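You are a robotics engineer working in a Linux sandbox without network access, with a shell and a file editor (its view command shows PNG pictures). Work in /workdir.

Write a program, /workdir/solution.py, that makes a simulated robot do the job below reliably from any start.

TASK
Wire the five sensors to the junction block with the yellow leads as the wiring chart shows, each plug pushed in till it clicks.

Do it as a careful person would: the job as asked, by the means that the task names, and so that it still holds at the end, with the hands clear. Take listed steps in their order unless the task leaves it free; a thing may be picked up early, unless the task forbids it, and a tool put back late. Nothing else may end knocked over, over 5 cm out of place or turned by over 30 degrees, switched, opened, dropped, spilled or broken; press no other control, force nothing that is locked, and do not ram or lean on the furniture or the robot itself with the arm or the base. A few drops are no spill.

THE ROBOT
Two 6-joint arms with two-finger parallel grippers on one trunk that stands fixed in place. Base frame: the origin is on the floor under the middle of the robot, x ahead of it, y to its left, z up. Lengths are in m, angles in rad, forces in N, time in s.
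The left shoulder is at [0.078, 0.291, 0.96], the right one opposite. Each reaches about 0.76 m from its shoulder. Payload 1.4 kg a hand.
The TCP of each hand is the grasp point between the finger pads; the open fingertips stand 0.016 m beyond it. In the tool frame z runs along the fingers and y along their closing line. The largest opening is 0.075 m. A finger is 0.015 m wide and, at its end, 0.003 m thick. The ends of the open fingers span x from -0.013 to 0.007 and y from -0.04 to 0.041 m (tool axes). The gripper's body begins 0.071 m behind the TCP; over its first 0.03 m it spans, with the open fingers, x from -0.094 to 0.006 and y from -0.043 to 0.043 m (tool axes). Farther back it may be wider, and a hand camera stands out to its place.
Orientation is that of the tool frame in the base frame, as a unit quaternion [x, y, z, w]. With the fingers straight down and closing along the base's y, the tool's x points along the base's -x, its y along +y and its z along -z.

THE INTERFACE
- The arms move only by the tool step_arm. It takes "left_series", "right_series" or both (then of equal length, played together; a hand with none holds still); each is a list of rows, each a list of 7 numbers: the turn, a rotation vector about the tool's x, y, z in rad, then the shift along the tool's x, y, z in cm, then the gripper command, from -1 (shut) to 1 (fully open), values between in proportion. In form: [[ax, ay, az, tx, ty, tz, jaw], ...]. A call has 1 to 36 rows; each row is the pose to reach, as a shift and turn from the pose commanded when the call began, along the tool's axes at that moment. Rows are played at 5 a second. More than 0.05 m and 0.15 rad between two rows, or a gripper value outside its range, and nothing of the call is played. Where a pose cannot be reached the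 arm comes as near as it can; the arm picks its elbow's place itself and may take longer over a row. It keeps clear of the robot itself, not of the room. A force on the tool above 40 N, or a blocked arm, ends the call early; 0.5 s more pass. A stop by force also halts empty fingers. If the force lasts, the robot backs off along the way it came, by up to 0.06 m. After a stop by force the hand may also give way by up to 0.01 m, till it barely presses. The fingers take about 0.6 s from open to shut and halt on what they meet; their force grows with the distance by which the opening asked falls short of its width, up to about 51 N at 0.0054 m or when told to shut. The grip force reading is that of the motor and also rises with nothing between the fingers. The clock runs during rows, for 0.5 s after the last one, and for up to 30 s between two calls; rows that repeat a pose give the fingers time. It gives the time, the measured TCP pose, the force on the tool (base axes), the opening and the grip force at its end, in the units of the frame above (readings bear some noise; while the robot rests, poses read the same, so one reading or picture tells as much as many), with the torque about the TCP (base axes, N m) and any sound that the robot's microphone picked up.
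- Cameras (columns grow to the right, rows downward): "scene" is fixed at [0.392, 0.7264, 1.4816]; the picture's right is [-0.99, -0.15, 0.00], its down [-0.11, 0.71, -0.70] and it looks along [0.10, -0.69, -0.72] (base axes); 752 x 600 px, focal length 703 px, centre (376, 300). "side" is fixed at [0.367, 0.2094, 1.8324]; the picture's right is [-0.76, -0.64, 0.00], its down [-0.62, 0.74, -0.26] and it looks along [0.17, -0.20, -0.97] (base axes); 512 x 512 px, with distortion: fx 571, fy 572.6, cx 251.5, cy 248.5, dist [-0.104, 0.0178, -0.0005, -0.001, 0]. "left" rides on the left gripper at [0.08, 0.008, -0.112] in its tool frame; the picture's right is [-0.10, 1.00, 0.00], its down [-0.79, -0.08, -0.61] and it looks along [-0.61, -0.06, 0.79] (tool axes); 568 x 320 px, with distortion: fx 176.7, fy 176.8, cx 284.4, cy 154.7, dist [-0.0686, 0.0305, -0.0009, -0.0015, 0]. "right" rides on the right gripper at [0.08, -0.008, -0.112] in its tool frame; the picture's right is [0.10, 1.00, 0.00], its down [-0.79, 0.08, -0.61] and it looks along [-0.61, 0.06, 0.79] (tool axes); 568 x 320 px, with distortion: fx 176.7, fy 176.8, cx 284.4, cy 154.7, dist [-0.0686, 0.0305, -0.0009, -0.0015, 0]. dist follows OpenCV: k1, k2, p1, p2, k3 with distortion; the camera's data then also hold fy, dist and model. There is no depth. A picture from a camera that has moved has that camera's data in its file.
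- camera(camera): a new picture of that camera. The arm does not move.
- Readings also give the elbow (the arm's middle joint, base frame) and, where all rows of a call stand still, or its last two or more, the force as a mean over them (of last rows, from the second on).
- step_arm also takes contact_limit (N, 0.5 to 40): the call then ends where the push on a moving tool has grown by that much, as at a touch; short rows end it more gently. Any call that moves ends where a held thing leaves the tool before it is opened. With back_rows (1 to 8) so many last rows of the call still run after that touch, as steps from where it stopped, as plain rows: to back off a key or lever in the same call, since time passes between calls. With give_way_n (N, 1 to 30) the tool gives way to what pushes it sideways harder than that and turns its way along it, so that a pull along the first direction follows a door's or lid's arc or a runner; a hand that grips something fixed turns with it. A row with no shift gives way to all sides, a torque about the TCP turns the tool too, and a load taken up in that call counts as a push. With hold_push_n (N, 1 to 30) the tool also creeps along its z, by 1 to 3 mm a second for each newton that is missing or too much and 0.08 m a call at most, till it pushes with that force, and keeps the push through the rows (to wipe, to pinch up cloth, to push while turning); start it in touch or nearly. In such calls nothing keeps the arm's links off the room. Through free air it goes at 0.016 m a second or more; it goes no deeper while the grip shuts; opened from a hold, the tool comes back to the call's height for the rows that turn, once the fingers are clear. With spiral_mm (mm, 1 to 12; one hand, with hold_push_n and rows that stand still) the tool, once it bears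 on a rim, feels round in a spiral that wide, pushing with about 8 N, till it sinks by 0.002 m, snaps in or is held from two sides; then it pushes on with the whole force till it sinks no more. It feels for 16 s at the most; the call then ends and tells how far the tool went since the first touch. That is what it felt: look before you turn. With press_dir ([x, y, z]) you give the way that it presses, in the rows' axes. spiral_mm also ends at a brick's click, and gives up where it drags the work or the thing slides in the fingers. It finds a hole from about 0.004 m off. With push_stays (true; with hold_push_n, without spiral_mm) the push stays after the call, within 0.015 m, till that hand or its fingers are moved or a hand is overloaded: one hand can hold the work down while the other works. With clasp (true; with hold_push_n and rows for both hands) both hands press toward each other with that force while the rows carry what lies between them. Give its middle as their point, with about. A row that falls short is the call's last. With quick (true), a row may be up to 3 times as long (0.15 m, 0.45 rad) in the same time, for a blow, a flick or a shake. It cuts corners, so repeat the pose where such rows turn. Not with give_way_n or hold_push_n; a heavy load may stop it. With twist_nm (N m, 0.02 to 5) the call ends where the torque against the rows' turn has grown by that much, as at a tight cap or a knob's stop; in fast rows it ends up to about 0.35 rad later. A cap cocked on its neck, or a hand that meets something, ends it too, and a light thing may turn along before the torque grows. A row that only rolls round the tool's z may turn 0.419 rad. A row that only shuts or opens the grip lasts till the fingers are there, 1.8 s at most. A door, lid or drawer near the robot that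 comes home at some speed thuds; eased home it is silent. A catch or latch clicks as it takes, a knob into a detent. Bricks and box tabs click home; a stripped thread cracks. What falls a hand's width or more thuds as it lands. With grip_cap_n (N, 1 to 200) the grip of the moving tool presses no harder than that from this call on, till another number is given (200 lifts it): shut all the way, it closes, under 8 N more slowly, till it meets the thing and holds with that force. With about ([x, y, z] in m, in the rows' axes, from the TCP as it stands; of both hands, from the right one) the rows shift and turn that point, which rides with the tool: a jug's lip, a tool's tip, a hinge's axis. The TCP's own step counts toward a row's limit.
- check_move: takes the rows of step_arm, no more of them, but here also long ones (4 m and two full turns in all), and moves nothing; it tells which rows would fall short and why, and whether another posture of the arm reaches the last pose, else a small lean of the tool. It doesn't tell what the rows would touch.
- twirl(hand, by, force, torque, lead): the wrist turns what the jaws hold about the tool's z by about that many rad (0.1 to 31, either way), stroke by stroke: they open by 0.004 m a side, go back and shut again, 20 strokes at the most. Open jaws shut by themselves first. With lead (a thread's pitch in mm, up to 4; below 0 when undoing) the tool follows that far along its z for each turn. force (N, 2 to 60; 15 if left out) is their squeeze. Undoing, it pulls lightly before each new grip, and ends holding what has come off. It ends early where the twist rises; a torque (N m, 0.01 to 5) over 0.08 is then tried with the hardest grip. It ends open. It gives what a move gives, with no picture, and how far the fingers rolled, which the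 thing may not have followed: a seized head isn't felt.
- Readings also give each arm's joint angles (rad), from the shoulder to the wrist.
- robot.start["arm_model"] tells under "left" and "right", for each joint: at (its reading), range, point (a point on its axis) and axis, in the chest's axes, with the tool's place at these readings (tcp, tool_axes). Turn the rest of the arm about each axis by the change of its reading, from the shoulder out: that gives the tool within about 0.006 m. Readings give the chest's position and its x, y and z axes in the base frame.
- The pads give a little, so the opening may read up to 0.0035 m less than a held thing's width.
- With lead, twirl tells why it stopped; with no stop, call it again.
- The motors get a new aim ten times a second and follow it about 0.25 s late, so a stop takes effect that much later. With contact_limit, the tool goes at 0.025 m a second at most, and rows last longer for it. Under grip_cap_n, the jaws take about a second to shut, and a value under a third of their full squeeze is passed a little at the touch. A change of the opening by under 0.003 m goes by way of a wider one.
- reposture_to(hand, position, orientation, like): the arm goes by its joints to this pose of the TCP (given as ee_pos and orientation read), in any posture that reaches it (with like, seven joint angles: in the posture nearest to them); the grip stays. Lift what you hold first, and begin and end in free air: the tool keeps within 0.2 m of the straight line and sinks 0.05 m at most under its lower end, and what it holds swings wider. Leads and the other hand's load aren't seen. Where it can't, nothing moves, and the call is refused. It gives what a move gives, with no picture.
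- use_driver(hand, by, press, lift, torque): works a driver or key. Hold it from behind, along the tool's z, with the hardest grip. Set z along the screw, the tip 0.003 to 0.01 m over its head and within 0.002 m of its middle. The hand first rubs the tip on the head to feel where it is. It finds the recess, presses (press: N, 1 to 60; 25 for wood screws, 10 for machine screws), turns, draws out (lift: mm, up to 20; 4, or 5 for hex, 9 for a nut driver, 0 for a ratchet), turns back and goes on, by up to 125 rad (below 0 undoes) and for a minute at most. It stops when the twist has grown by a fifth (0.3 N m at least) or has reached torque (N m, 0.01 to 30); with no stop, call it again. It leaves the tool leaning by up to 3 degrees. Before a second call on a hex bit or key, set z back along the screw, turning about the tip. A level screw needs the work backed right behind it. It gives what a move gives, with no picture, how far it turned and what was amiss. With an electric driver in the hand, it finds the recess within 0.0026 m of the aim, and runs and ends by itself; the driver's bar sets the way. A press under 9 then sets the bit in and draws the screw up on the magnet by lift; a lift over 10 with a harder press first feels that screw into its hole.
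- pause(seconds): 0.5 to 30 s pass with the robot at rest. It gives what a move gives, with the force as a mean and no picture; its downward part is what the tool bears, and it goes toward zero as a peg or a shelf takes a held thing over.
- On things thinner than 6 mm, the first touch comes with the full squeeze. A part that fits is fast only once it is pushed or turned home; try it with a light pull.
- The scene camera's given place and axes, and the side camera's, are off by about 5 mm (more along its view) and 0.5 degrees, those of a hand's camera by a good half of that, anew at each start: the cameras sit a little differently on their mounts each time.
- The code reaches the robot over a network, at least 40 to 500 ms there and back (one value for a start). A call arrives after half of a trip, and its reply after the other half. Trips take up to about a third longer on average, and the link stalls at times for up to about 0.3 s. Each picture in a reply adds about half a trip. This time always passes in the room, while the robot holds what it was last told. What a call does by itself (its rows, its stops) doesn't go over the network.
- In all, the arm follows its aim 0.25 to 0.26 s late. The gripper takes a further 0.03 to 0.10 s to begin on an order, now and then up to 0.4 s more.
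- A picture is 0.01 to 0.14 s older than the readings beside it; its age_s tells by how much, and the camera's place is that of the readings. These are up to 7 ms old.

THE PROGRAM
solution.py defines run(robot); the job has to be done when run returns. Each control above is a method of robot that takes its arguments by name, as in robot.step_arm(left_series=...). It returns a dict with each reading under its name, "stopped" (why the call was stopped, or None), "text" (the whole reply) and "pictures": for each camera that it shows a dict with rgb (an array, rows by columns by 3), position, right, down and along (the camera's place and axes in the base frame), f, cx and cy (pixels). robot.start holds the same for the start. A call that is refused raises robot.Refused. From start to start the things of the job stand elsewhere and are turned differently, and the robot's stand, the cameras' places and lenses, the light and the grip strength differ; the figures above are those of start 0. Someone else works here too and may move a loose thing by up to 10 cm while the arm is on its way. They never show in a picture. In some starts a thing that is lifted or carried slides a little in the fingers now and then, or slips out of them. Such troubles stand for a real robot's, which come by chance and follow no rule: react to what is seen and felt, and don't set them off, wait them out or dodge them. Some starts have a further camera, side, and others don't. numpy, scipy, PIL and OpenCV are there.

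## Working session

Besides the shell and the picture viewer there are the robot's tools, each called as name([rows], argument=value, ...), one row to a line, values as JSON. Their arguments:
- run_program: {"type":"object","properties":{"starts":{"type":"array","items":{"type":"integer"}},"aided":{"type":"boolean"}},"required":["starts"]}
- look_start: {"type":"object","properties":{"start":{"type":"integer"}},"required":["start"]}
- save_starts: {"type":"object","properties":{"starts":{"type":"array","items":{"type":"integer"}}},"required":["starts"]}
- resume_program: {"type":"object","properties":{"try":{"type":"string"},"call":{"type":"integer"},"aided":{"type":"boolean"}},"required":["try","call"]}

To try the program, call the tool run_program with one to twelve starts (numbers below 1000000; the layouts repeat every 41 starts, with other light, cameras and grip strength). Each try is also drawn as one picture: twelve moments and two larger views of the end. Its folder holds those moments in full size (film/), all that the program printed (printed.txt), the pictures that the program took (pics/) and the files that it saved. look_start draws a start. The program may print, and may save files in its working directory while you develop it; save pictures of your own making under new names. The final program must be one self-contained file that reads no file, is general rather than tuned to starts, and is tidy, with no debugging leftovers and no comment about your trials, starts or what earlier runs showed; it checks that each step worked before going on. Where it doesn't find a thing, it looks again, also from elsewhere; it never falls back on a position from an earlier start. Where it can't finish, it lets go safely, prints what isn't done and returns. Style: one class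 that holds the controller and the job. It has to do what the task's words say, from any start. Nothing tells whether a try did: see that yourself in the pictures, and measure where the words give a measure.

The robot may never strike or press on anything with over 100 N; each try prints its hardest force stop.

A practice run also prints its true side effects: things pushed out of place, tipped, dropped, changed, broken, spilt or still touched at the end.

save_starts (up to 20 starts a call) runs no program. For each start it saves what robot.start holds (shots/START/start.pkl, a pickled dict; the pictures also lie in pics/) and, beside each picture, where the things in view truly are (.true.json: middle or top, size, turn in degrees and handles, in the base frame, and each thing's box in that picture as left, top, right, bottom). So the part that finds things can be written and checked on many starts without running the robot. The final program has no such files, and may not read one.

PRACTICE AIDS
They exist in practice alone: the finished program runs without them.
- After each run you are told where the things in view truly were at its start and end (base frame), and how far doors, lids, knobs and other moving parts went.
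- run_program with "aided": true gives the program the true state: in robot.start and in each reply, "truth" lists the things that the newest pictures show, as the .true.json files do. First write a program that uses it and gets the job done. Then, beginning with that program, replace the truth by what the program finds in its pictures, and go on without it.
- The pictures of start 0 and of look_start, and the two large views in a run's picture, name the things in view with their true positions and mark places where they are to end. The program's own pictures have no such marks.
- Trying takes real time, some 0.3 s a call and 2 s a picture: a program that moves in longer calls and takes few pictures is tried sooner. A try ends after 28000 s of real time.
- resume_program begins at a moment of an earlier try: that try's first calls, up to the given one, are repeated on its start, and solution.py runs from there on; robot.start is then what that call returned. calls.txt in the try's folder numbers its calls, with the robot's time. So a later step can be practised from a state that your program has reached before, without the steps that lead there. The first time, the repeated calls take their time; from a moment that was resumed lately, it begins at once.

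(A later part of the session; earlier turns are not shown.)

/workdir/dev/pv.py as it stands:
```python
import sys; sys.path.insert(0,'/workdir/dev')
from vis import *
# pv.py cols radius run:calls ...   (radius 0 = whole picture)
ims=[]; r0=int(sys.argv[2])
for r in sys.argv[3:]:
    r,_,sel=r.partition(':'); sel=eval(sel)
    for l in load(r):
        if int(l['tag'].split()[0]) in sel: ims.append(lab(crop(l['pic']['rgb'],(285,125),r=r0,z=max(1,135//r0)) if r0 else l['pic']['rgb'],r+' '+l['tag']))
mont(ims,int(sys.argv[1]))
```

```bash
cd /workdir && cat runs/059_start95/out.txt | head -80 && cat src/30_plate.py
```

```text
[10 17s] look left True [182. 194.] [  3.4   5.1 -15.6] [ 1.2  0.5 -1. ]
[10 17s] calibrate left True [182. 194.]
[12 21s] calibrate left True [ 97. 106.]
[14 28s] calibrate left True [144. 162.]
[16 31s] stretch left True [46. 59.]
[19 44s] calibrate left True [171. 182.]
[21 48s] calibrate left True [ 93. 105.]
[23 54s] calibrate left True [131. 148.]
[25 58s] stretch left True [44. 56.]
[28 72s] calibrate left True [209. 217.]
[30 76s] calibrate left True [ 94. 103.]
[32 80s] calibrate left True [150. 170.]
[34 84s] stretch left True [45. 57.]
[35 92s] END []

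    # -------------------------------------------------- cameras and the mounting plate

    def view_of(self, name, picture):
        rotation = np.column_stack([picture["right"], picture["down"], picture["along"]])
        view = Record(name=name, rgb=np.asarray(picture["rgb"], np.float32), fixed=False,
                      pose=pose(Rotation.from_matrix(rotation).as_matrix(), picture["position"]),
                      K=np.array([[picture["f"], 0, picture["cx"]],
                                  [0, picture.get("fy", picture["f"]), picture["cy"]], [0, 0, 1]]),
                      dist=np.array(picture.get("dist", np.zeros(5)), float))
        if name in HANDS:
            view.q, view.opening = self.joints(name), self.reading[name + "_opening"]
            view.mount = np.linalg.inv(self.read_pose(name)) @ view.pose
            view.pose = self.eye(view)
        view.pose = self.cameras.get(name, view.pose)
        return view

    def eye(self, view, error=None):
        """Where a hand's camera truly was."""
        error = self.error[view.name] if error is None else error
        return self.tool(view.name, view.q, error) @ view.mount @ nudge(error[MOUNT])

    def look(self, name, fix=True):
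        """A new picture; a hand's picture also corrects that arm's calibration."""
        view = self.view_of(name, self.robot.camera(camera=name)["pictures"][name])
        if name in HANDS and fix:
            self.fix_hand(view)
        return view

    def plate_edges(self):
        """Points on the plate's colour edges: place, outward normal, both colours, weight."""
        rows = []

        def edge(a, b, z, normal, inner, outer, weight, count):
            for t in (np.arange(count) + 0.5) / count:
                x, y = np.add(a, np.subtract(b, a) * t)
                rows.append([x * MM, y * MM, z * MM, *normal, 0, inner, outer, weight])

        for y, s in itertools.product(PORT_Y, (1, -1)):
            edge((-33.4, y + 12.3 * s), (-16.8, y + 12.3 * s), 0, (0, s), WHITE, YELLOW, 1, 5)
            edge((-34.35, y + 6 * s), (-34.35, y + 11.5 * s), 0, (-1, 0), WHITE, YELLOW, 1, 2)
            edge((-15.75, y + 6 * s), (-15.75, y + 11.5 * s), 0, (1, 0), WHITE, YELLOW, 1, 3)
        for stripe, y in enumerate(SENSOR_Y):
            edge((-34.85, y - 21), (-34.85, y + 21), SENSOR_Z, (-1, 0), WHITE, DARK, 0.7, 8)
            edge((-20.25, y - 21), (-20.25, y + 21), SENSOR_Z, (1, 0), WHITE, stripe, 1, 8)
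            edge((-12.2, y - 21), (-12.2, y + 21), SENSOR_Z, (1, 0), stripe, DARK, 1, 8)
            for s in (1, -1):
                side = y + 23.35 * s
                edge((-18.8, side), (-13.7, side), SENSOR_Z, (0, s), stripe, DARK, 1, 3)
                edge((-33.4, side), (-21.8, side), SENSOR_Z, (0, s), WHITE, DARK, 0.7, 3)
        edge((20.2, -105), (20.2, 105), -1, (1, 0), YELLOW, STEEL, 0.7, 30)
        edge((-54.5, -330), (-54.5, 340), TABLE_Z + 4, (-1, 0), STEEL, WOOD, 0.2, 40)
        rows = np.array(rows)
        return Record(points=rows[:, :3], normals=rows[:, 3:6], inner=rows[:, 6].astype(int),
                      outer=rows[:, 7].astype(int), weight=rows[:, 8])

    def plate_patches(self):
        """Points inside the plate's coloured areas, and their colours."""
        rows = []
        for y, s in itertools.product(PORT_Y, (1, -1)):
            rows += [(x, y + 9 * s, 0, WHITE) for x in (-31, -25, -20)]
            rows += [(x, y + d * s, 0, YELLOW) for x, d in ((-25, 17), (-11, 12), (15, 6), (2, 16))]
        for (stripe, y), d in itertools.product(enumerate(SENSOR_Y), range(-18, 19, 9)):
            rows += [(x, y + d, SENSOR_Z, colour) for x, colour in
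                     ((-15.5, stripe), (-17, stripe), (-22.5, WHITE), (-9, DARK))]
        rows = np.array(rows)
        return rows[:, :3] * MM, rows[:, 3].astype(int)

    @staticmethod
    def colour_maps(rgb):
        """How much each pixel looks like each colour up to DARK."""
        value = rgb.max(2)
        tint, level = (rgb + 8) / (value[..., None] + 8), value / np.percentile(value, 75)
        maps = []
        for index, colour in enumerate(list(COLOURS.values())[:DARK]):
            gap = (tint - np.add(colour, 8) / (max(colour) + 8)) ** 2
            gap = gap @ (1, 1, 0.3 if index == YELLOW else 1)
            floor = 0.55 if index == WHITE else 0.2
            maps.append(np.exp(-gap / (0.03 if index >= YELLOW else 0.05))
                        * ramp(level, floor, floor + 0.25))
        return np.array(maps + [ramp(level, 0.65, 0.45)], np.float32)

    def match_colours(self, view, doubt):
        """The camera correction, drawn from its doubt, that best lays the plate on its colours."""
        points, colours = self.plate_patches()
        points = apply(np.linalg.inv(view.pose) @ self.plate, points)
        maps = np.pad(self.colour_maps(view.rgb) - 0.25, ((0, 0), (1, 1), (1, 1)))
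        root, random = np.linalg.cholesky(doubt), np.random.default_rng(0)
        draws = np.vstack([np.zeros(6), 1.3 * random.normal(size=(2500, 6))])
        for stage, sigma in enumerate((3, 2, 1.5, 1)):
            soft = np.array([blur(m, sigma) for m in maps])
            soft[:, [0, -1]] = soft[:, :, [0, -1]] = 0
            moves = draws @ root.T
            local = (points - moves[:, None, :3]) @ turn(moves[:, 3:])
            u, v = np.moveaxis(np.round(project(view, local, np.eye(4))).astype(int) + 1, -1, 0)
            score = soft[colours, v.clip(0, soft.shape[1] - 1), u.clip(0, soft.shape[2] - 1)]
            best = draws[np.argsort(0.3 * (draws ** 2).sum(1) - score.sum(1))[:20]]
            draws = np.vstack([best, np.repeat(best, 50, 0)
                               + 0.35 * 0.7 ** stage * random.normal(size=(1000, 6))])
        return root @ best[0]

    def match_edges(self, view, place, edges, reach):
        """Seek each edge point along its normal: points, pixels, normals, weights, total weight."""
        points = apply(self.plate, edges.points)
        outward = edges.normals @ self.plate[:3, :3].T * MM
        pixels = project(view, points, place)
        along = project(view, points + np.cross(outward, UP), place) - pixels
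        normals = unit(along[:, ::-1] * (1, -1))
        scale = (normals * (project(view, points + outward, place) - pixels)).sum(1)
        normals *= np.sign(scale)[:, None]
        steps = np.arange(-reach - 2, reach + 2.01, 0.5)
        profile = sample(view.rgb, pixels[:, None] + steps[:, None] * normals[:, None])
        palette = np.array(list(COLOURS.values()), float)
        inner, outer = palette[edges.inner], palette[edges.outer]
        contrast = np.linalg.norm(inner - outer, axis=1)[:, None]
        wanted = np.hstack([inner, outer])[:, None]
        seen = np.concatenate([profile[:, :-6], profile[:, 6:]], 2)
        gain = (seen * wanted).sum(2) / (wanted ** 2).sum(2)
        misfit = np.linalg.norm(seen - gain[..., None] * wanted, axis=2) / (gain * contrast + 1)
        slope = ((profile[:, 1:-5] - profile[:, 5:-1]) * (inner - outer)[:, None]).sum(2)
        slope /= contrast ** 2
        before, here, after, misfit = slope[:, :-2], slope[:, 1:-1], slope[:, 2:], misfit[:, 1:-1]
        merit = np.where((here >= before) & (here > after) & (misfit < 0.45) & (here > 0.15),
                         here * (0.7 - misfit), -1)
        best = np.arange(len(merit)), merit.argmax(1)
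        offset = steps[4:-4][best[1]] + 0.25 * (before - after)[best] / np.minimum(
            (before - 2 * here + after)[best], -1e-6)
        weight = (edges.weight * ramp(np.abs(scale), 0.15, 0.7)
                  * ramp(np.linalg.norm(along, axis=1), 0, 1)
                  * ((pixels > 4) & (pixels < np.array(view.rgb.shape[1::-1]) - 5)).all(1))
        found = (merit[best] > 0) & (weight > 0)
        pixels = pixels + offset[:, None] * normals
        return points[found], pixels[found], normals[found], weight[found], weight.sum()

    def register(self, view, doubt):
        """The camera correction that fits the plate, with its remaining doubt; None if unsure."""
        move, edges = self.match_colours(view, doubt), self.plate_edges()
        whiten = np.linalg.inv(np.linalg.cholesky(doubt))
        for reach in (5, 3, 2, 1.5):
            points, pixels, normals, weight, total = self.match_edges(
                view, view.pose @ nudge(move), edges, reach)

            def miss(v):
                return ((project(view, points, view.pose @ nudge(v)) - pixels) * normals).sum(1)

            def cost(v):
                r = miss(v) / (0.3 * reach)
                return np.r_[np.sign(r) * np.sqrt(np.log1p(r * r)) * weight, whiten @ v]

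            fit = least_squares(cost, move, x_scale=np.sqrt(np.diag(doubt)), max_nfev=25)
            move = fit.x
        support = weight[np.abs(miss(move)) < 0.7].sum()
        view.support = support, total
        if support < max(30, 0.45 * total):
            return None
        return move, np.linalg.inv(fit.jac.T @ fit.jac)

    def fix_hand(self, view):
        """Update an arm's calibration from how its camera sees the plate."""
        hand = view.name
        error, keep = self.error[hand], np.ones(len(SPREAD))
        keep[LOCAL] = 0.97 * self.kinship(hand, view.q)
        error *= keep
        doubt = self.doubt[hand] * np.outer(keep, keep) + np.diag((1 - keep ** 2) * SPREAD ** 2)
        self.fixed_at[hand], self.doubt[hand] = view.q, doubt
        view.pose = self.eye(view)
        slope = np.array([between(view.pose, self.eye(view, error + 1e-5 * step)) / 1e-5
                          for step in np.eye(len(SPREAD))]).T
        before = slope @ doubt @ slope.T
        found = self.register(view, before)
        if found:
            gain = doubt @ slope.T @ np.linalg.inv(before)
            error += gain @ found[0]
            doubt += gain @ (found[1] - before) @ gain.T
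            view.pose, view.fixed = self.eye(view), True

    def fix_height(self, view, seen, known):
        """Correct a hand's height by a known place on the table; where the view then shows it."""
        ray = unit(seen - view.pose[:3, 3])
        slide = ray * (ray @ (known - seen))
        self.error[view.name][LOCAL][:3] -= slide[2] * self.tool(view.name)[2, :3]
        return seen + slide * [1, 1, 0]

    def fix_fingers(self, views):
        """Calibrate a camera's mount from the open fingertips, dark in all of these views."""
        view, hand = views[-1], views[-1].name
        error, doubt = self.error[hand], self.doubt[hand]
        bright = np.max([v.rgb.max(2) / np.percentile(v.rgb.max(2), 75) for v in views], 0)

        def tips(e):
            return project(view, FINGER_APEX * [[1, 1, 1], [1, -1, 1]],
                           view.mount @ nudge(e[MOUNT])).ravel()

        grid = np.stack(np.meshgrid(np.arange(-14, 14.1, 0.25), np.arange(-14, 24.1, 0.25)), -1)
        seen = []
        for guess in tips(error).reshape(2, 2):
            patch = sample(bright.astype(np.float32), guess + grid)
            dark = patch < 0.5 * np.percentile(patch, 5) + 0.5 * min(np.percentile(patch, 70), 1.1)
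            _, labels, stats, _ = cv2.connectedComponentsWithStats(dark.astype(np.uint8))
            if len(stats) < 2:
                return False
            finger = grid[labels == 1 + stats[1:, cv2.CC_STAT_AREA].argmax()]
            top = finger[:, 1].min()
            seen += [guess[0] + finger[finger[:, 1] < top + 1.3, 0].mean(), guess[1] + top]
        miss = seen - tips(error)
        if np.abs(miss).max() > 13 or np.abs(miss[:2] - miss[2:]).max() > 7:
            return False
        slope = np.array([(tips(error + 1e-5 * step) - tips(error)) / 1e-5
                          for step in np.eye(len(SPREAD))]).T
        gain = doubt @ slope.T @ np.linalg.inv(slope @ doubt @ slope.T + 0.4 ** 2 * np.eye(4))
        error += gain @ miss
        doubt -= gain @ slope @ doubt
        return True

    def find_plate(self, view):
        """Seek the level plate anywhere before the robot; True if this view shows it."""
        cell, (points, colours) = 0.004, self.plate_patches()
        xs, ys = np.arange(0.05, 0.95, cell), np.arange(-0.8, 0.8, cell)
        maps, best = self.colour_maps(view.rgb), (0,)
        maps[:YELLOW] = maps[:YELLOW].max(0)
        for z in np.arange(0.65, 0.9, 0.02):
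            pixels = project(view, np.stack(np.meshgrid(xs, ys, [z], indexing="ij"), -1)[:, :, 0])
            flat = np.pad([blur(sample(m, pixels), 0.8) for m in maps], ((0,), (90,), (90,)))
            for yaw in np.arange(-0.3, 0.31, 0.025):
                cells = np.round(points @ turn(yaw * UP).T / cell).astype(int) + 90
                score = sum(flat[c, i:i + len(xs), j:j + len(ys)]
                            for c, (i, j, _) in zip(colours, cells))
                i, j = np.unravel_index(score.argmax(), score.shape)
                best = max(best, (score[i, j], xs[i], ys[j], z, yaw))
        if best[0] < 0.15 * len(points):
            return False
        self.plate = pose(turn(best[4] * UP), best[1:4])
        slope = np.array([between(view.pose, self.plate @ nudge(1e-5 * step)
                                  @ np.linalg.inv(self.plate) @ view.pose) / 1e-5
                          for step in np.eye(6)]).T
        tilt = 0.05 if view.name in HANDS else 0.0003
        spread = np.diag([0.006, 0.015, 0.015, tilt, tilt, 0.02]) ** 2
        found = self.register(view, slope @ spread @ slope.T)
        if not found:
            self.plate = None
            return False
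        self.plate = view.pose @ np.linalg.inv(view.pose @ nudge(found[0])) @ self.plate
        self.plate = pose(axes(UP, self.plate[:3, 0]), self.plate[:3, 3])
        self.table = self.plate[2, 3] + TABLE_Z * MM
        return True
```

```bash
cd /workdir && cat src/70_job.py
```

```text
    # ----------------------------------------------------------------------- the job

    def calibrate(self, hand, views, aside):
        """Look at the plate from three poses; True if the arm's errors have become known."""
        side = HANDS[hand]
        out = max(0.0, 0.33 - self.plate[0, 3])
        for place, z, x in (((out, (aside + 0.02) * side, 0.14), (0.3, 0, -1), (-1, 0, 0)),
                            ((out / 2, aside * side, 0.09), (0.3, 0.1 * side, -1), (0, side, 0)),
                            ((out, aside * side, 0.12), (0.7, -0.3 * side, -1), (-1, 0, 0))):
            self.travel(hand, pose(axes(z, x), apply(self.plate, place)), 0.1)
            views.append(self.look(hand))
            self.p('calibrate', hand, views[-1].fixed, np.round(views[-1].support))  #DEV
        self.stretch(hand)
        done = sum(view.fixed for view in views) >= 2 and self.fix_fingers(views)
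        self.park(hand)
        return done

    def stretch(self, hand):
        """Look at the plate's far end, which shows how the arm sags at full stretch."""
        foot = self.links[hand].foot
        out = unit((apply(self.plate, [0, -0.3 * HANDS[hand], 0]) - foot) * [1, 1, 0])
        place = (foot + 0.68 * out) * [1, 1, 0] + (self.plate[2, 3] + 0.08) * UP
        self.travel(hand, pose(axes(0.5 * out - UP, -out), place), 0.1)
        self.look(hand)
        self.p('stretch', hand, self.log[-1]['view']['fixed'], np.round(self.log[-1]['view']['support']))  #DEV

    def look_ahead(self, hand):
        """A view from a hand held high before the robot."""
        self.play(hand, [np.array([0, -0.1, 0.15, 0.9, 0, 0])] * 2)
        view = self.look(hand, fix=False)
        self.park(hand)
        return view

    def prepare(self):
        """Find the plate, calibrate the arms and cameras on it and read the chart.

        Gives what could not be found, or None.
        """
        start = {name: self.view_of(name, picture)
                 for name, picture in self.robot.start["pictures"].items()}
        views = {hand: [start[hand]] for hand in HANDS}
        for hand in HANDS:
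            self.relax(hand)
            self.park(hand)
            views[hand].append(self.look(hand, fix=False))
        fixed = [self.look(name) for name in ("scene", "side") if name in start]
        if not any(map(self.find_plate, itertools.chain(fixed, map(self.look_ahead, HANDS)))):
            return "the junction block"
        for view in fixed:
            found = self.register(view, np.diag([0.008, 0.008, 0.012] + [0.012] * 3) ** 2)
            if found:
                view.pose = self.cameras[view.name] = view.pose @ nudge(found[0])
                self.empty[view.name] = self.above_sockets(view)
        if not all(any(self.calibrate(hand, views[hand], aside) for aside in (0.14, 0.2, 0.1))
                   for hand in HANDS):
            return "the block and the fingertips in the hands' cameras"
        views = fixed + [view for hand in HANDS for view in views[hand] if view.fixed]
        if self.read_chart(views) or self.read_chart(
                views + [view for hand in HANDS for view in self.look_from(hand, 0.8, [0.1])]):
            return None
        return "the wiring chart"

    def open_spots(self, plug, height):
        """Spots on the table beside the plate that a plug's lead is long enough for."""
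        spots = apply(self.plate, [(x, y, TABLE_Z * MM + height) for x in (0.085, 0.11, 0.14, 0.17)
                                   for y in np.arange(-0.38, 0.43, 0.04)])
        return spots[distance(spots, plug.other) < LEAD * (0.88 if plug.tied else 1.2)]

    def leeway(self, hand, place):
        """A hand's room to grip a plug that is laid here and springs a little aside."""
        out = unit((place.waist - self.links[hand].foot) * [1, 1, 0])
        plugs = [Record(waist=place.waist + away * out, way=turn(angle * UP) @ place.way)
                 for angle, away in ((0.3, 0), (-0.3, 0), (0, 0.035))]
        return min(self.room(hand, self.grip_pose(plug, self.styles("plug")[0])[0])
                   for plug in plugs)

    def plan_place(self, hand, style, plug, socket):
        """A clear place where a hand can lay a plug so that it can be taken to its socket.

        With no style of grip, the plug hangs from the hand by its lead.
        """
        plain, hung = self.styles("plug")[0], style is None
        style = plain if hung else Record(**{
            **vars(style), "lean": 0, "yaw": np.pi * round(style.yaw / np.pi),
            "tilt": np.clip(style.tilt, -0.5, 0.4)})
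        places = [Record(waist=spot, way=turn(angle * UP) @ self.plate[:3, 0])
                  for spot in self.open_spots(plug, PLUG_RADIUS)
                  for angle in np.radians(np.arange(75, 286, 15))]
        places = [place for place in places if not plug.tied
                  or distance(place.waist - 0.07 * place.way, plug.other) < 0.75 * LEAD]
        if not places:
            return None
        held = self.grip_pose(places[0], plain)[1]
        able = [other for other in HANDS if self.plan_pivot(other, held, socket)]
        for place, clutter in zip(places, self.clutter(self.layout.views, places)):
            place.goal = self.grip_pose(place, style)[0]
            tangle = self.tangle(place.goal) + self.tangle(self.grip_pose(place, plain)[0])
            trip = distance(place.waist, self.mouth(socket) if hung else plug.waist)
            place.cost = ((1.5 if hung else 4) * trip + 10 * clutter + 0.4 * tangle
                          - 0.3 * place.way @ (plug.way + unit(place.waist - plug.other)))
        best = None
        for place in sorted(places, key=lambda place: place.cost):
            if best and best.cost < place.cost:
                break
            tool = self.hanging(hand, held, place.waist, HOIST) if hung else place.goal
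            if able and self.room(hand, tool) > 0.004:
                room = max(self.leeway(other, place) for other in able)
                place.cost += 60 * max(0.005 - room, 0)
                best = place if not best or place.cost < best.cost else best
        return best

    def remote(self, plug, pushed=0.0):
        """Whether a plug, if its cable pushed it on by so much, lies too far out for a grip."""
        plug = Record(waist=plug.waist + pushed * plug.way, way=plug.way)
        square = [style for style in self.styles("shift") if abs(np.sin(style.yaw)) < 0.3]
        return self.on_plate(plug.waist)[0] > 0.15 and not any(
            self.plan_grip(hand, plug, square) for hand in HANDS)

    def plug_in(self, plug, socket, tries):
        """Take a lying plug to its socket. None if there is no way to, else whether it clicked."""
        options = []
        for hand in HANDS:
            style = self.plan_grip(hand, plug, self.styles("plug"))
            plan = style and self.plan_pivot(hand, self.grip_pose(plug, style)[1], socket)
            if plan:
                across = max(0, -HANDS[hand] * self.mouth(socket)[1])
                options.append((style.cost + plan.cost + 3 * across, hand, style))
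        if not options:
            return None
        _, hand, style = sorted(options)[tries // 4 % len(options)]
        self.p('PLUG', socket, self.on_plate(plug.waist), plug.way, (hand, style.yaw, style.tilt, style.lean))  #DEV
        held = self.pick(hand, plug, style)
        if not held:
            return False
        self.report(hand, held, 'lifted')  #DEV
        held, height = self.see_held([self.look(hand)], held), 0.02
        self.report(hand, held, 'seen')  #DEV
        plan = self.plan_pivot(hand, held, socket)
        self.p('pivot plan', plan and (int(plan.wall), plan.azimuth, plan.angle))  #DEV
        well = held.match > 0.14 and abs(distance(held.tip, held.pinch) - GRIP) < 0.006
        if plan and well and self.lift(hand, plug):
            upright, height = self.pivot(hand, held, plan), CRUISE
            held = upright or self.turned(held, plan.angle)
            if upright and self.seat(hand, upright, socket):
                self.let_go(hand)
                self.wall_misses /= 2
                self.moved(plug, self.mouth(socket))
                return True
            self.wall_misses[plan.wall] += 1
        self.put_aside(hand, held, style, plug, socket, height)
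        return False

    def put_aside(self, hand, held, style, plug, socket, height):
        """Lay down a plug that did not go in, ready for another try."""
        place = self.plan_place(hand, style, plug, socket)
        goal = place.goal if place else self.grip_pose(plug, style)[0]
        self.p('ASIDE', self.on_plate(goal[:3, 3]), self.opening(hand))  #DEV
        self.moved(plug, self.lay_down(hand, held, goal, height))

    def lift(self, hand, plug):
        """Lift a plug toward its lead's other end, so that this stays put; True if it came up."""
        tool, lead = self.tool(hand), plug.other - plug.waist
        if self.tangle(tool):
            return self.get_clear(hand, plug.other)
        slack = 0.1 * ramp(np.linalg.norm(lead), 0.3, 0.45)
        self.travel(hand, shifted(tool, 0.14 * UP + slack * unit(lead)), -np.inf)
        return self.holds_plug(hand)

    def movers(self, plug, socket, tries):
        """The hands that can move a plug toward a socket, the best first, each with its grip."""
        styles = {hand: self.plan_grip(hand, plug, self.styles("shift", tries)) for hand in HANDS}
        hands = sorted(filter(styles.get, HANDS),
                       key=lambda hand: styles[hand].cost - 2 * HANDS[hand] * SOCKETS[socket, 1])
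        return [(hand, styles[hand]) for hand in hands]

    def shift(self, plug, socket, tries):
        """Take a plug to a better place. None if there is no way to, else whether it was done."""
        for hand, style in self.movers(plug, socket, tries):
            place = self.plan_place(hand, style, plug, socket)
            if place:
                self.p('SHIFT', self.on_plate(plug.waist), repr(hand), (style.yaw, style.tilt, style.lean), self.on_plate(place.waist), place.way)  #DEV
                held = self.pick(hand, plug, style)
                if held:
                    self.moved(plug, self.lay_down(hand, held, place.goal, 0.02))
                return bool(held)
        return None

    def hanging(self, hand, held, spot, height):
        """The pose at this height from which a held plug's lead hangs down over a spot."""
        out = unit((spot - self.links[hand].foot) * [1, 1, 0])
        for pitch in np.linspace(1, 0, 6):
            rotation = axes(out * np.cos(pitch) - UP * np.sin(pitch), -out - UP)
            tool = pose(rotation, spot + height * UP + rotation @ held.way * [0.04, 0.04, 0])
            if self.room(hand, tool) > 0.005:
                break
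        return tool

    def hoist(self, hand, held, spot):
        """Raise a lead by one end till the plug at its other end hangs free, and set that down."""
        self.p('hoist', self.on_plate(spot))  #DEV
        if not self.get_clear(hand, spot):
            return False
        top, low = (self.hanging(hand, held, spot, height) for height in (HOIST, 0.7 * HOIST))
        if not self.feel(hand, [self.tool(hand, q) for q in self.route(hand, top, -np.inf)]):
            return False
        self.look('scene', tag='top')  #DEV
        self.travel(hand, low)
        self.look('scene', tag='down')  #DEV
        return True

    def rehang(self, plug, socket, tries):
        """Move a plug by hanging it from its mate. None if there is no way to, else if it went."""
        mate = plug.mate
        if plug.tied or not mate:
            return mate and self.replug(plug, socket)
        for hand, style in self.movers(mate, socket, tries):
            place = self.plan_place(hand, None, plug, socket)
            if place:
                self.p('REHANG', self.on_plate(plug.waist), repr(hand), self.on_plate(mate.waist))  #DEV
                held = self.pick(hand, mate, style)
                if not held:
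                    return False
                done = self.hoist(hand, held, place.waist)
                if done:
                    self.moved(plug, place.waist)
                mate.other = plug.waist
                self.put_aside(hand, held, style, mate, self.wiring[socket], 0.02)
                return done
        return None

    def replug(self, plug, socket):
        """Hang a plug from its seated mate, which comes out of its socket for that time."""
        mate = plug.mate
        grip = self.plan_regrip(mate.socket, self.mouth(socket))
        place = grip and self.plan_place(grip[0], None, plug, socket)
        if not place:
            return None
        hand, held, _ = grip
        self.at_mouth = mate.waist; self.p('REPLUG', self.on_plate(plug.waist), repr(hand), mate.socket)  #DEV
        if not (self.regrip(*grip) and self.draw_out(*grip)):
            self.tugged.add(mate.socket)
            self.let_go(hand)
            return False
        self.seated.remove(mate.socket)
        self.sounds = []
        done = self.hoist(hand, held, place.waist)
        self.report(hand, held, 'drawn')  #DEV
        if not self.seat(hand, held, mate.socket):
            mate.way, mate.other = -self.plate[:3, 0], place.waist
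            self.put_aside(hand, held, self.styles("plug")[0], mate, mate.socket, CRUISE)
            return False
        self.let_go(hand)
        if done:
            self.expect(place.waist, mate.socket)
        return done

    def plan_drag(self, hand, plug, spot, styles):
        """The pose to which to pull a spot of a plug's cable, so that it follows into the open."""
        places = []
        for waist in self.open_spots(plug, CABLE_RADIUS):
            way = unit((plug.waist - waist) * [1, 1, 0])
            pull = distance(plug.waist, waist) - spot.length
            end = self.on_plate(waist + spot.length * way)
            if pull > 0.03:
                places.append(Record(waist=waist, way=way, cost=abs(end[0] - 0.11) + 0.25 * pull))
        for place in sorted(places, key=lambda place: place.cost)[:12]:
            style = self.plan_grip(hand, place, styles)
            if style:
                return self.grip_pose(place, style)[0]
        return None

    def drag(self, plug, _, tries):
        """Pull a plug out by its cable. None if there is no way to, else whether it was done."""
        line = plug.line.points
        spots = [Record(waist=line[k], way=unit(line[k - 1] - line[k + 1]),
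                        length=distance(line[k], plug.waist), missed=0)
                 for k in range(2 + tries % 3, len(line) - 1, 3)]
        if plug.line.cost > 14:
            return None
        costs = self.clutter(self.layout.views, spots) + [2 * spot.length for spot in spots]
        for index, hand in itertools.product(np.argsort(costs), HANDS):
            style = self.plan_grip(hand, spots[index], self.styles("cable"))
            goal = style and self.plan_drag(hand, plug, spots[index], [
                other for other in self.styles("cable") if abs(other.yaw - style.yaw) < 1.6])
            if goal is not None:
                self.p('DRAG', self.on_plate(plug.waist), hand, style, self.on_plate(spots[index].waist), self.on_plate(goal[:3, 3]))  #DEV
                held = self.pick_cable(hand, spots[index], style)
                if held:
                    place = self.lay_down(hand, held, goal, -0.01)
                    self.moved(plug, place + spots[index].length * unit(plug.waist - place))
                return bool(held)
        return None

    def next_sensor(self, plugs):
        """The sensor to wire next if these plugs are to go in in turn.

        On each side the inner sensors come first. The side is one that the first lead reaches into,
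        and such that the loops of the finished leads leave the most plugs in the open.
        """
        plain = self.styles("plug")[0]
        grips = [self.grip_pose(plug, plain)[0] for plug in plugs]
        sensors = sorted(set(SENSORS) - self.seated, key=lambda s: abs(SOCKETS[s, 1]))
        orders = [order for order in itertools.permutations(sensors) if all(
            SOCKETS[a, 1] / SOCKETS[b, 1] < 1 for a, b in itertools.combinations(order, 2))]
        lead = self.on_plate([plugs[0].waist, plugs[0].other])[:, 1]
        short = ramp(np.outer(np.sign(SOCKETS[:, 1]), lead).max(1), 0, -0.12)
        return min(orders, key=lambda order: 4 * short[order[0]] + sum(
            self.tangle(grip, order[:k // 2]) for k, grip in enumerate(grips)))[0]

    @staticmethod
    def mate_of(end, guess):
        """An end's mate, or in the guessed place a stand-in for one that isn't seen."""
        return end.mate or Record(waist=guess, way=np.zeros(3), socket=None, real=False, mate=end,
                                  other=end.waist, tied=end.socket is not None)

    def next_plugs(self):
        """The plugs that may go in next, each with its socket.

        A begun lead is finished first. Then follows a lead with a hidden end, the lead that was
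        moved last, for it lies on top, or else the one nearest to the block.
        """
        plugs = [end for end in self.layout.ends if end.real and end.socket is None]
        begun = [(end, self.wiring[end.socket]) for end in self.layout.ends
                 if end.socket is not None]
        if begun or not plugs:
            ends = [(self.mate_of(end, self.mouth(socket)), socket) for end, socket in begun]
            return [end for end in ends if end[0].socket is None]
        plugs.sort(key=lambda plug: (not plug.mate) * np.sign(plug.doubt - 5)
                   + np.sum(np.abs(self.on_plate([plug.waist, plug.other])) @ [1, 0.25, 0])
                   + 10 * distance([plug.waist, plug.other], self.handled).min(initial=0.05))
        first, sensor = plugs[0], self.next_sensor(plugs)
        lead = sorted((first, self.mate_of(first, first.waist - LEAD * first.way)),
                      key=lambda plug: plug.waist[1] * SOCKETS[sensor, 1])
        return list(zip(lead, (self.wiring[sensor], sensor)))

    def steps_before(self, plug, last, tries):
        """What should be done to a plug before anything more of its lead is plugged in."""
        if not plug.real:
            return [self.rehang] if plug.tied or tries < 6 else []
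        if plug.tied:
            # Where it is unclear which plug ends a begun lead, laying it apart helps to tell.
            unclear = plug.mate.margin < 4 - tries / 4
            return [self.shift, self.rehang][tries > 1:] if unclear else []
        if tries < 6 and self.remote(plug):
            return [self.rehang]
        return [self.shift] if tries < 6 and last and self.remote(plug, pushed=0.12) else []

    def advance(self, history, failures):
        """Do one step toward the next click; which it was, and whether it worked.

        The history holds the same of the steps since the last click: what was of no use comes last.
        """
        def cost(step, first, each):
            return first + each * sum(1 if done else 1.3 for old, done in history if old == step)

        tries, ends = len(history), self.next_plugs()[::-1 if failures // 6 % 2 else 1]
        costs = {self.plug_in: -1 if failures % 5 < 2 else 100, self.shift: cost(self.shift, 0, 1),
                 self.rehang: cost(self.rehang, 2.4, 2), self.drag: cost(self.drag, 3.5, 2)}
        steps = [(step, end) for end in ends
                 for step in self.steps_before(end[0], end is ends[-1], tries)]
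        steps += [(step, end) for end in ends if end[0].real
                  for step in sorted(costs, key=costs.get)]
        for step, (plug, socket) in steps:
            done = step(plug, socket, tries)
            if done is not None:
                return step, done
        return None, False

    def plug_all(self):
        """Plug in lead after lead, for as long as that makes headway; True once all are in."""
        history, failures, most = [], 0, len(self.seated)
        views = self.inspect()
        while len(history) < 24 and len(self.seated) < len(SOCKETS):
            self.survey(views, closely=failures > 1)
            step, done = self.advance(history, failures) if self.layout else (None, False)
            failures = 0 if done else failures + 1
            views = self.inspect()
            history = [] if len(self.seated) > most else history + [(step, done)]
            most = max(most, len(self.seated))
        return len(self.seated) == len(SOCKETS)

    def wire(self):
        """Plug in all leads, and push home again what may have been tugged at meanwhile."""
        rounds = 0
        while self.plug_all() and self.tugged and rounds < 3:
            for socket in sorted(self.tugged, key=lambda s: SOCKETS[s, 1]):
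                self.press_again(socket)
            rounds += 1

    def withdraw(self):
        """Put down what the hands still hold, and park them."""
        for hand in HANDS:
            if self.plate is not None and not self.parked(hand):
                self.relax(hand)
                if self.jaw[hand] <= PINCH:
                    tool = self.tool(hand)
                    self.glide(hand, shifted(tool, (self.table + 0.02 - tool[2, 3]) * UP),
                               contact_limit=15)
                self.let_go(hand)
            self.park(hand)

    def work(self):
        """Do the job, and say what is left of it."""
        try:
            missing = self.prepare()
            if missing:
                print(f"Could not make out {missing}.")
            else:
                self.free_leads()
                self.wire()
        except self.robot.Refused as refusal:
            print(f"The robot refused a move: {refusal}")
            with contextlib.suppress(self.robot.Refused):
                self.withdraw()
        left = [name for socket, name in enumerate(NAMES) if socket not in self.seated]
        print(f"Not plugged in: {', '.join(left)}." if left else "All five sensors are wired.")


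def run(robot):
    Wiring(robot).work()
```

```bash
cd /workdir && cat dev/lab.py | head -120; cat dev/vis.py; sed -n 1,140p src/00_head.py
```

```text
import sys, pickle, os, time
sys.path.insert(0,'/workdir/dev')
from wiring import *
np.set_printoptions(precision=4,suppress=True,linewidth=170)
def true_plate(P): return pose(np.eye(3),[0.265+0.05*round((P[0,3]-0.265)/0.05),0.04+0.05*round((P[1,3]-0.04)/0.05),0.772])
def upgrade(s):
    if s.layout and len(s.layout.regrets)==len(s.layout.ends):
        s.layout.regrets=np.pad(s.layout.regrets,(0,2),constant_values=34)
        for e in s.layout.ends: e.missed=0
class Lab(Wiring):
    """development wrapper: logs, checkpoints"""
    def __init__(s,robot,state=None):
        s.out=open('out.txt','w',buffering=1); s.log=[]
        if state:
            super().__init__(Record(start=pickle.load(open('/workdir/shots/0/start.pkl','rb')))); s.__dict__.update(pickle.load(open(state,'rb'))); s.robot=robot; s.pattern=s.plug_pattern()
            upgrade(s)
            s.reading.update({k:v for k,v in robot.start.items()})
        else: super().__init__(robot); s.calls=0
        outer=s
        class R:
            start=robot.start; Refused=robot.Refused
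            def __getattr__(_,n):
                f=getattr(robot,n)
                def g(**kw):
                    outer.calls+=1; r=f(**kw)
                    if 'truth' in r: outer.truth=r['truth']
                    if n!='camera':
                        for l in r['text'].split('\n'):
                            if l.strip() and not l.startswith(('left_','right_','chest','clock','left joints','right joints','stops so')): outer.p('   >>',n,l)
                    return r
                return g
        s.robot=R(); s.truth=robot.start.get('truth')
    def p(s,*a): print(f'[{s.calls} {s.reading["clock"]:.0f}s]',' '.join(str(round(x,4) if isinstance(x,float) else x) for x in a).replace('array','').replace('namespace','').replace('np.float64',''),file=s.out)
    def look(s,name,fix=True,tag=''):
        e0=s.tool(name) if name in HANDS else None; v=super().look(name,fix)
        if fix and name in HANDS and (not v.fixed or np.abs(s.err(name,e0)[0]).max()>4): s.p('look',name,v.fixed,np.round(v.support),*s.err(name,e0))
        s.log.append(dict(cam=name,tag=f'{s.calls} {tag}',pic=dict(rgb=v.rgb.astype(np.uint8)),view={k:x for k,x in v.__dict__.items() if k not in('rgb','maps')},plate=s.plate,truth=s.truth,seated=set(s.seated),
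                     tool={h:s.tool(h) for h in HANDS},error={h:s.error[h].copy() for h in HANDS},r={k:x for k,x in s.reading.items() if k not in('pictures','arm_model','truth')}))
        return v
    def inspect(s):
        for h in HANDS: s.park(h)
        s.checkpoint()
        if s.calls>getattr(s,'cap',1700): raise TimeoutError('call cap')
        return super().inspect()
    def sort_out(s,views):
        t=time.time(); lay=super().sort_out(views)
        if lay: s.p('survey',len(views),'sure' if lay.sure else 'UNSURE',s.judge(lay,[l['truth'] for l in s.log[-len(views):] if l['truth']]),f'{time.time()-t:.0f}s')
        else: s.p('survey none')
        return lay
    def judge(s,lay,truths):
        """compare a layout with the truth"""
        P={}
        for k,tr in enumerate(truths):
            s.truth=tr; lead=None; n=0
            for t in tr:
                if t['name']=='sensor lead': lead=np.array(t['centre']); n=0
                if t['name']=='sensor plug':
                    n+=1; c=apply(s.own(),t['centre']); key=next((q for q in P if distance(q,c)<0.004),tuple(c))
                    if P.get(key) is None: P[key]=lead if n<3 else None
        out=[]
        def near(e):
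            c=e.waist+(0.013*UP if e.socket is not None else 0.0055*e.way); q=min(P,key=lambda q:distance(q,c)); return q if distance(q,c)<0.014 else None
        for i,e in enumerate(lay.ends):
            xy='%.0f,%.0f'%tuple(1000*s.on_plate(e.waist)[:2])
            if e.socket is not None: out.append(f'margin {e.margin:.0f}')
            elif e.real and (e.doubt>8 or not e.mate): out.append(f'{xy}:m{e.match:.2f}l{e.line.cost:.0f}'+('' if e.mate else ' single'))
            if P and e.real:
                a=near(e)
                if a is None: out.append(f'FALSE {xy}')
                elif e.mate and near(e.mate) and id(e)<id(e.mate):
                    la,lb=P[a],P[near(e.mate)]
                    if la is not None and lb is not None and distance(la,lb)>0.004: out.append(('NOTE WRONGMATE' if e.tied or e.socket is not None else 'swap')+f' {xy} {e.margin:.0f}')
        return ' '.join(out)
    def checkpoint(s,name=None):
        pickle.dump({k:({a:b for a,b in v.items() if a!='pictures'} if k=='reading' else Record(**{**vars(v),'views':[]}) if k=='layout' and v else v) for k,v in s.__dict__.items() if k not in('out','log','robot')},open(f'state_{s.calls}.pkl','wb')); s.p('CHECKPOINT',name)
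    def save(s): pickle.dump(s.log,open('log.pkl','wb'))
    def tplugs(s): return [t for t in s.truth if t['name']=='sensor plug']
    def tnear(s,p):
        t=min(s.tplugs(),key=lambda t:np.linalg.norm(np.subtract(t['centre'],p))); return np.array(t['centre']),t['tilt'],t['yaw']
    def own(s): return s.plate@np.linalg.inv(true_plate(s.plate))
    def tleads(s):
        L=[]
        for t in s.truth:
            if t['name']=='sensor lead' or (t['name']=='sensor plug' and (not L or len(L[-1])==2)): L.append([])
            if t['name']=='sensor plug': L[-1].append(Record(c=apply(s.own(),t['centre']),tilt=t['tilt']))
        return L
    def report(s,h,held,tag):
        T=s.tool(h); c=held.tip-0.0225*held.way; out=''
        P=[p for l in s.tleads() for p in l if np.linalg.norm(p.c-apply(T,c))<0.02] if s.truth else []
        if P: out=f'err {np.round(1000*(apply(np.linalg.inv(T),P[0].c)-c),1)} tilt {P[0].tilt} at {np.round(1000*s.on_plate(P[0].c),1)}'
        s.p(tag,'est',np.round(held.tip*1000,1),round(np.degrees(np.arctan2(held.way[0],held.way[2]))),round(getattr(held,'match',0),2),'tilt',round(np.degrees(np.arccos(-T[2,:3]@held.way))),out); return held
    def err(s,h,goal):
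        t=s.tool(h); return np.round((t[:3,3]-goal[:3,3])*1000,1),np.round(np.degrees(Rotation.from_matrix(t[:3,:3]@goal[:3,:3].T).as_rotvec()),1)
    def go(s,h,goal,**kw):
        q=s.posture(h,goal)
        if s.margin(h,q)<0: s.p('MARGIN',s.margin(h,q),q)
        return s.play(h,[q],**kw)
def guarded(f,state=None):
    def run(robot):
        w=Lab(robot,state)
        try: f(w)
        except Exception:
            import traceback; w.p(traceback.format_exc()); print(traceback.format_exc())
        w.save()
    return run
import sys; sys.path.insert(0,'/workdir/dev')
from wiring import *; from mont import *; import time
np.set_printoptions(precision=4,suppress=True,linewidth=170)
def W(i=0): return Wiring(Record(start=pickle.load(open(f'/workdir/shots/{i}/start.pkl','rb'))))
def V(w,l):
    w.plate=l['plate']; w.error=l['error']; w.reading=l['r']
    if w.plate is not None: w.table=w.plate[2,3]+TABLE_Z*MM
    return Record(rgb=l['pic']['rgb'].astype(np.float32),**{k:v for k,v in l['view'].items() if k!='maps'})
def outline(v,tip,way):
    b=unit(np.cross(way,tip-v.pose[:3,3])); P=[]
    for a,e,r,_ in PLUG: P+=[(a,r),(e,r)]
    P=np.array(P+[(a,-r) for a,r in P[::-1]])*MM
    return project(v,tip-P[:,:1]*way+P[:,1:]*b)
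def crop(img,c,polys=(),r=45,z=4,pts=()):
    x0,y0=int(c[0])-r,int(c[1])-r
    im=cv2.warpAffine(np.clip(img,0,255).astype(np.uint8),np.array([[z,0,-x0*z],[0,z,-y0*z]],float),(2*r*z,2*r*z),flags=cv2.INTER_CUBIC)
    for k,p in enumerate(polys): cv2.polylines(im,[np.round((p-[x0,y0])*z*16).astype(np.int32)],True,[(255,0,255),(0,255,255),(0,255,0)][k%3],1,cv2.LINE_AA,4)
    for p in pts: cv2.circle(im,tuple(np.round((p-[x0,y0])*z).astype(int).tolist()),2,(255,0,0),-1)
    return im
"""Wire five sensors to the junction block as the wiring chart shows."""
import contextlib
import functools
import itertools
from types import SimpleNamespace as Record

import cv2
import numpy as np
from scipy.optimize import least_squares, linear_sum_assignment
from scipy.spatial.transform import Rotation

HANDS = {"left": 1, "right": -1}
UP = np.array([0.0, 0.0, 1.0])
MM = 0.001

COLOURS = {"blue": (35, 90, 195), "red": (195, 35, 40), "purple": (135, 70, 185),
           "orange": (240, 120, 30), "green": (35, 135, 65), "yellow": (215, 205, 35),
           "white": (235, 235, 235), "dark": (50, 50, 53), "steel": (160, 165, 170),
           "wood": (175, 145, 105)}
YELLOW, WHITE, DARK, STEEL, WOOD = range(5, 10)

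# The mounting plate in mm, from the mouth of the middle port: x away from the labels, y along it.
# The sensors bear stripes of the first five colours. WALLS are spots on the far faces.
PORT_Y = (84, 42, 0, -42, -84)
SENSOR_Y = (305, 235, 165, -185, -275)
SENSOR_X, SENSOR_Z, PLATE_Z, TABLE_Z = 2, 8, -26, -32
SOCKETS = np.array([(0, y, 0) for y in PORT_Y] + [(SENSOR_X, y, SENSOR_Z) for y in SENSOR_Y]) * MM
PORTS, SENSORS = range(5), range(5, 10)
WALLS = np.array([(22.2, y, -23) for y in PORT_Y] + [(19.7, y, -19) for y in SENSOR_Y]) * MM
NAMES = [f"port {p + 1}" for p in PORTS] + [f"the {c} sensor" for c in list(COLOURS)[:YELLOW]]

# The chart in mm, from the middle of its foot: x to the right, y up the leaning card.
CARD, CARD_LEAN = np.array([(-210, 0, -150, 210, 300, 0)]) * MM, np.radians(30)
SQUARE_X, DIGIT_X, ROW_Y = -178, 136, (32, 75, 118, 161, 204)
DIGITS = (((-3, 8), (1, 12), (1, -12)),
          ((-6, 5), (-5, 10), (0, 12), (5, 10), (5, 5), (-5, -9), (-5, -12), (5, -12)),
          ((-6, 7), (-4, 11), (0, 12), (5, 10), (5, 4), (0, 1), (6, -2), (5, -10), (0, -12),
           (-5, -10), (-6, -5)),
          ((3, -12), (3, 12), (0, 12), (-7, -7), (7, -7)),
          ((5, 12), (-5, 12), (-5, 1), (0, 4), (6, 1), (5, -10), (0, -12), (-5, -10), (-6, -6)))

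# A plug from its tip back, in mm: where each part begins and ends, its radius and its look.
BLACK, METAL, CABLE = range(3)
PLUG = ((0, 10, 2.2, METAL), (10, 19, 6.3, METAL), (19, 40.5, 5.8, BLACK), (40.5, 51, 3.1, BLACK),
        (51, 59, 2, CABLE))
PLUG_RADIUS, PIN_RADIUS, CABLE_RADIUS, LEAD = 0.0065, 0.0022, 0.002, 0.504
PIN, WAIST, GRIP, TAIL = 0.010, 0.028, 0.033, 0.051

# The hand in its tool frame.
FINGER_APEX = np.array([0.006, 0.0387, 0.0145])
FINGER = np.array([(7, 0, 15), (-4, 0, 15), (7, 3, 15), (7, 0, -60), (7, 30, -50),
                   (-94, 0, -50)]) * MM
HOOKS = np.array([(0, 0, 0), (-90, 0, -100), (87, 0, -135)]) * MM
WRIST = np.array([-0.044, 0, -0.12])
AJAR, PINCH, CRUISE, HOIST = 0.022, 0.0075, 0.16, 0.6
LIGHT, GENTLE, FIRM = 3, 6, 200

# How a plug is pushed home: the force of each push, and how far the hand nods and rolls in it.
PUSHES = ((4, 0, 0), (9, 0, 0), (15, 0, 0), (16, 0.12, 0), (16, -0.12, 0), (17, 0, 0.1),
          (17, 0, -0.1), (20, 0, 0))

# The trunk and the arms' pedestals as boxes, from the chest.
TRUNK = np.array([(-0.2, -0.44, -0.2, 0.16, 0.44, -0.097), (0, 0.25, -0.2, 0.11, 0.35, 0.04),
                  (0, -0.35, -0.2, 0.11, -0.25, 0.04)])
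JOINT_STIFFNESS = np.array([80, 80, 80, 12, 12, 12])
JOINT_LAG = np.array([0.005, 0.012, 0.009, 0.010, 0.009, 0.007])

# What is calibrated for each arm, and the spread expected of it.
BASE, OFFSET, SAG, MOUNT, LOCAL = (slice(0, 3), slice(3, 9), slice(9, 13), slice(13, 19),
                                   slice(19, 25))
SPREAD = np.r_[[0.012] * 3, 0.015, 0.01, 0.015, 0.035, 0.025, 0.05, [0.008] * 4,
               [0.003] * 3, [0.007] * 3, [0.0012] * 3, [0.004] * 3]


def unit(v):
    v = np.asarray(v, float)
    return v / np.maximum(np.linalg.norm(v, axis=-1, keepdims=True), 1e-12)


def distance(a, b):
    return np.linalg.norm(np.subtract(a, b), axis=-1)


def turn(v):
    return Rotation.from_rotvec(v).as_matrix()


def pose(rotation, position):
    matrix = np.eye(4)
    matrix[:3, :3], matrix[:3, 3] = rotation, position
    return matrix


def axes(z, x):
    """The rotation with this z axis and its x axis nearest to x."""
    z = unit(z)
    x = unit(np.asarray(x, float) - np.dot(x, z) * z)
    return np.column_stack([x, np.cross(z, x), z])


def nudge(v):
    """A pose from a shift and a rotation vector."""
    return pose(turn(v[3:]), v[:3])


def between(a, b):
    """The shift and rotation vector that lead from pose a to pose b, in a's axes."""
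    step = np.linalg.inv(a) @ b
    return np.r_[step[:3, 3], Rotation.from_matrix(step[:3, :3]).as_rotvec()]


def apply(matrix, points):
    return np.asarray(points, float) @ matrix[:3, :3].T + matrix[:3, 3]


def shifted(matrix, by):
    return pose(matrix[:3, :3], matrix[:3, 3] + by)


def gap(points, boxes):
    """The distance of each point from each box (low corner, high corner); negative inside."""
    out = np.maximum(boxes[:, :3] - points[:, None], points[:, None] - boxes[:, 3:])
    return np.linalg.norm(np.maximum(out, 0), axis=2) + np.minimum(out.max(2), 0)


def project(view, points, place=None):
    """Pixels of world points; what lies behind the camera lands far outside the picture."""
    place = view.pose if place is None else place
    local = (np.asarray(points, float) - place[:3, 3]) @ place[:3, :3]
    depth = np.maximum(local[..., 2], 1e-5)
    x, y = np.clip(local[..., 0] / depth, -3, 3), np.clip(local[..., 1] / depth, -3, 3)
    k1, k2, p1, p2, k3 = view.dist
    r = x * x + y * y
    gain = 1 + r * (k1 + r * (k2 + r * k3))
    u = x * gain + 2 * p1 * x * y + p2 * (r + 2 * x * x)
    v = y * gain + p1 * (r + 2 * y * y) + 2 * p2 * x * y
    return np.stack([view.K[0, 0] * u + view.K[0, 2], view.K[1, 1] * v + view.K[1, 2]], -1)


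def sight(view, pixels):
```

```bash
cd /workdir && python dev/pv.py 3 0 '59_95:[10,12,14,16,19,21]' && ls runs/059_start95/pics | head -30
```

```text
000_left.json
000_left.png
000_right.json
000_right.png
000_scene.json
000_scene.png
000_side.json
000_side.png
003_left.json
003_left.png
007_right.json
007_right.png
008_scene.json
008_scene.png
009_side.json
009_side.png
012_left.json
012_left.png
014_left.json
014_left.png
017_left.json
017_left.png
019_left.json
019_left.png
024_left.json
024_left.png
026_left.json
026_left.png
029_left.json
029_left.png
```

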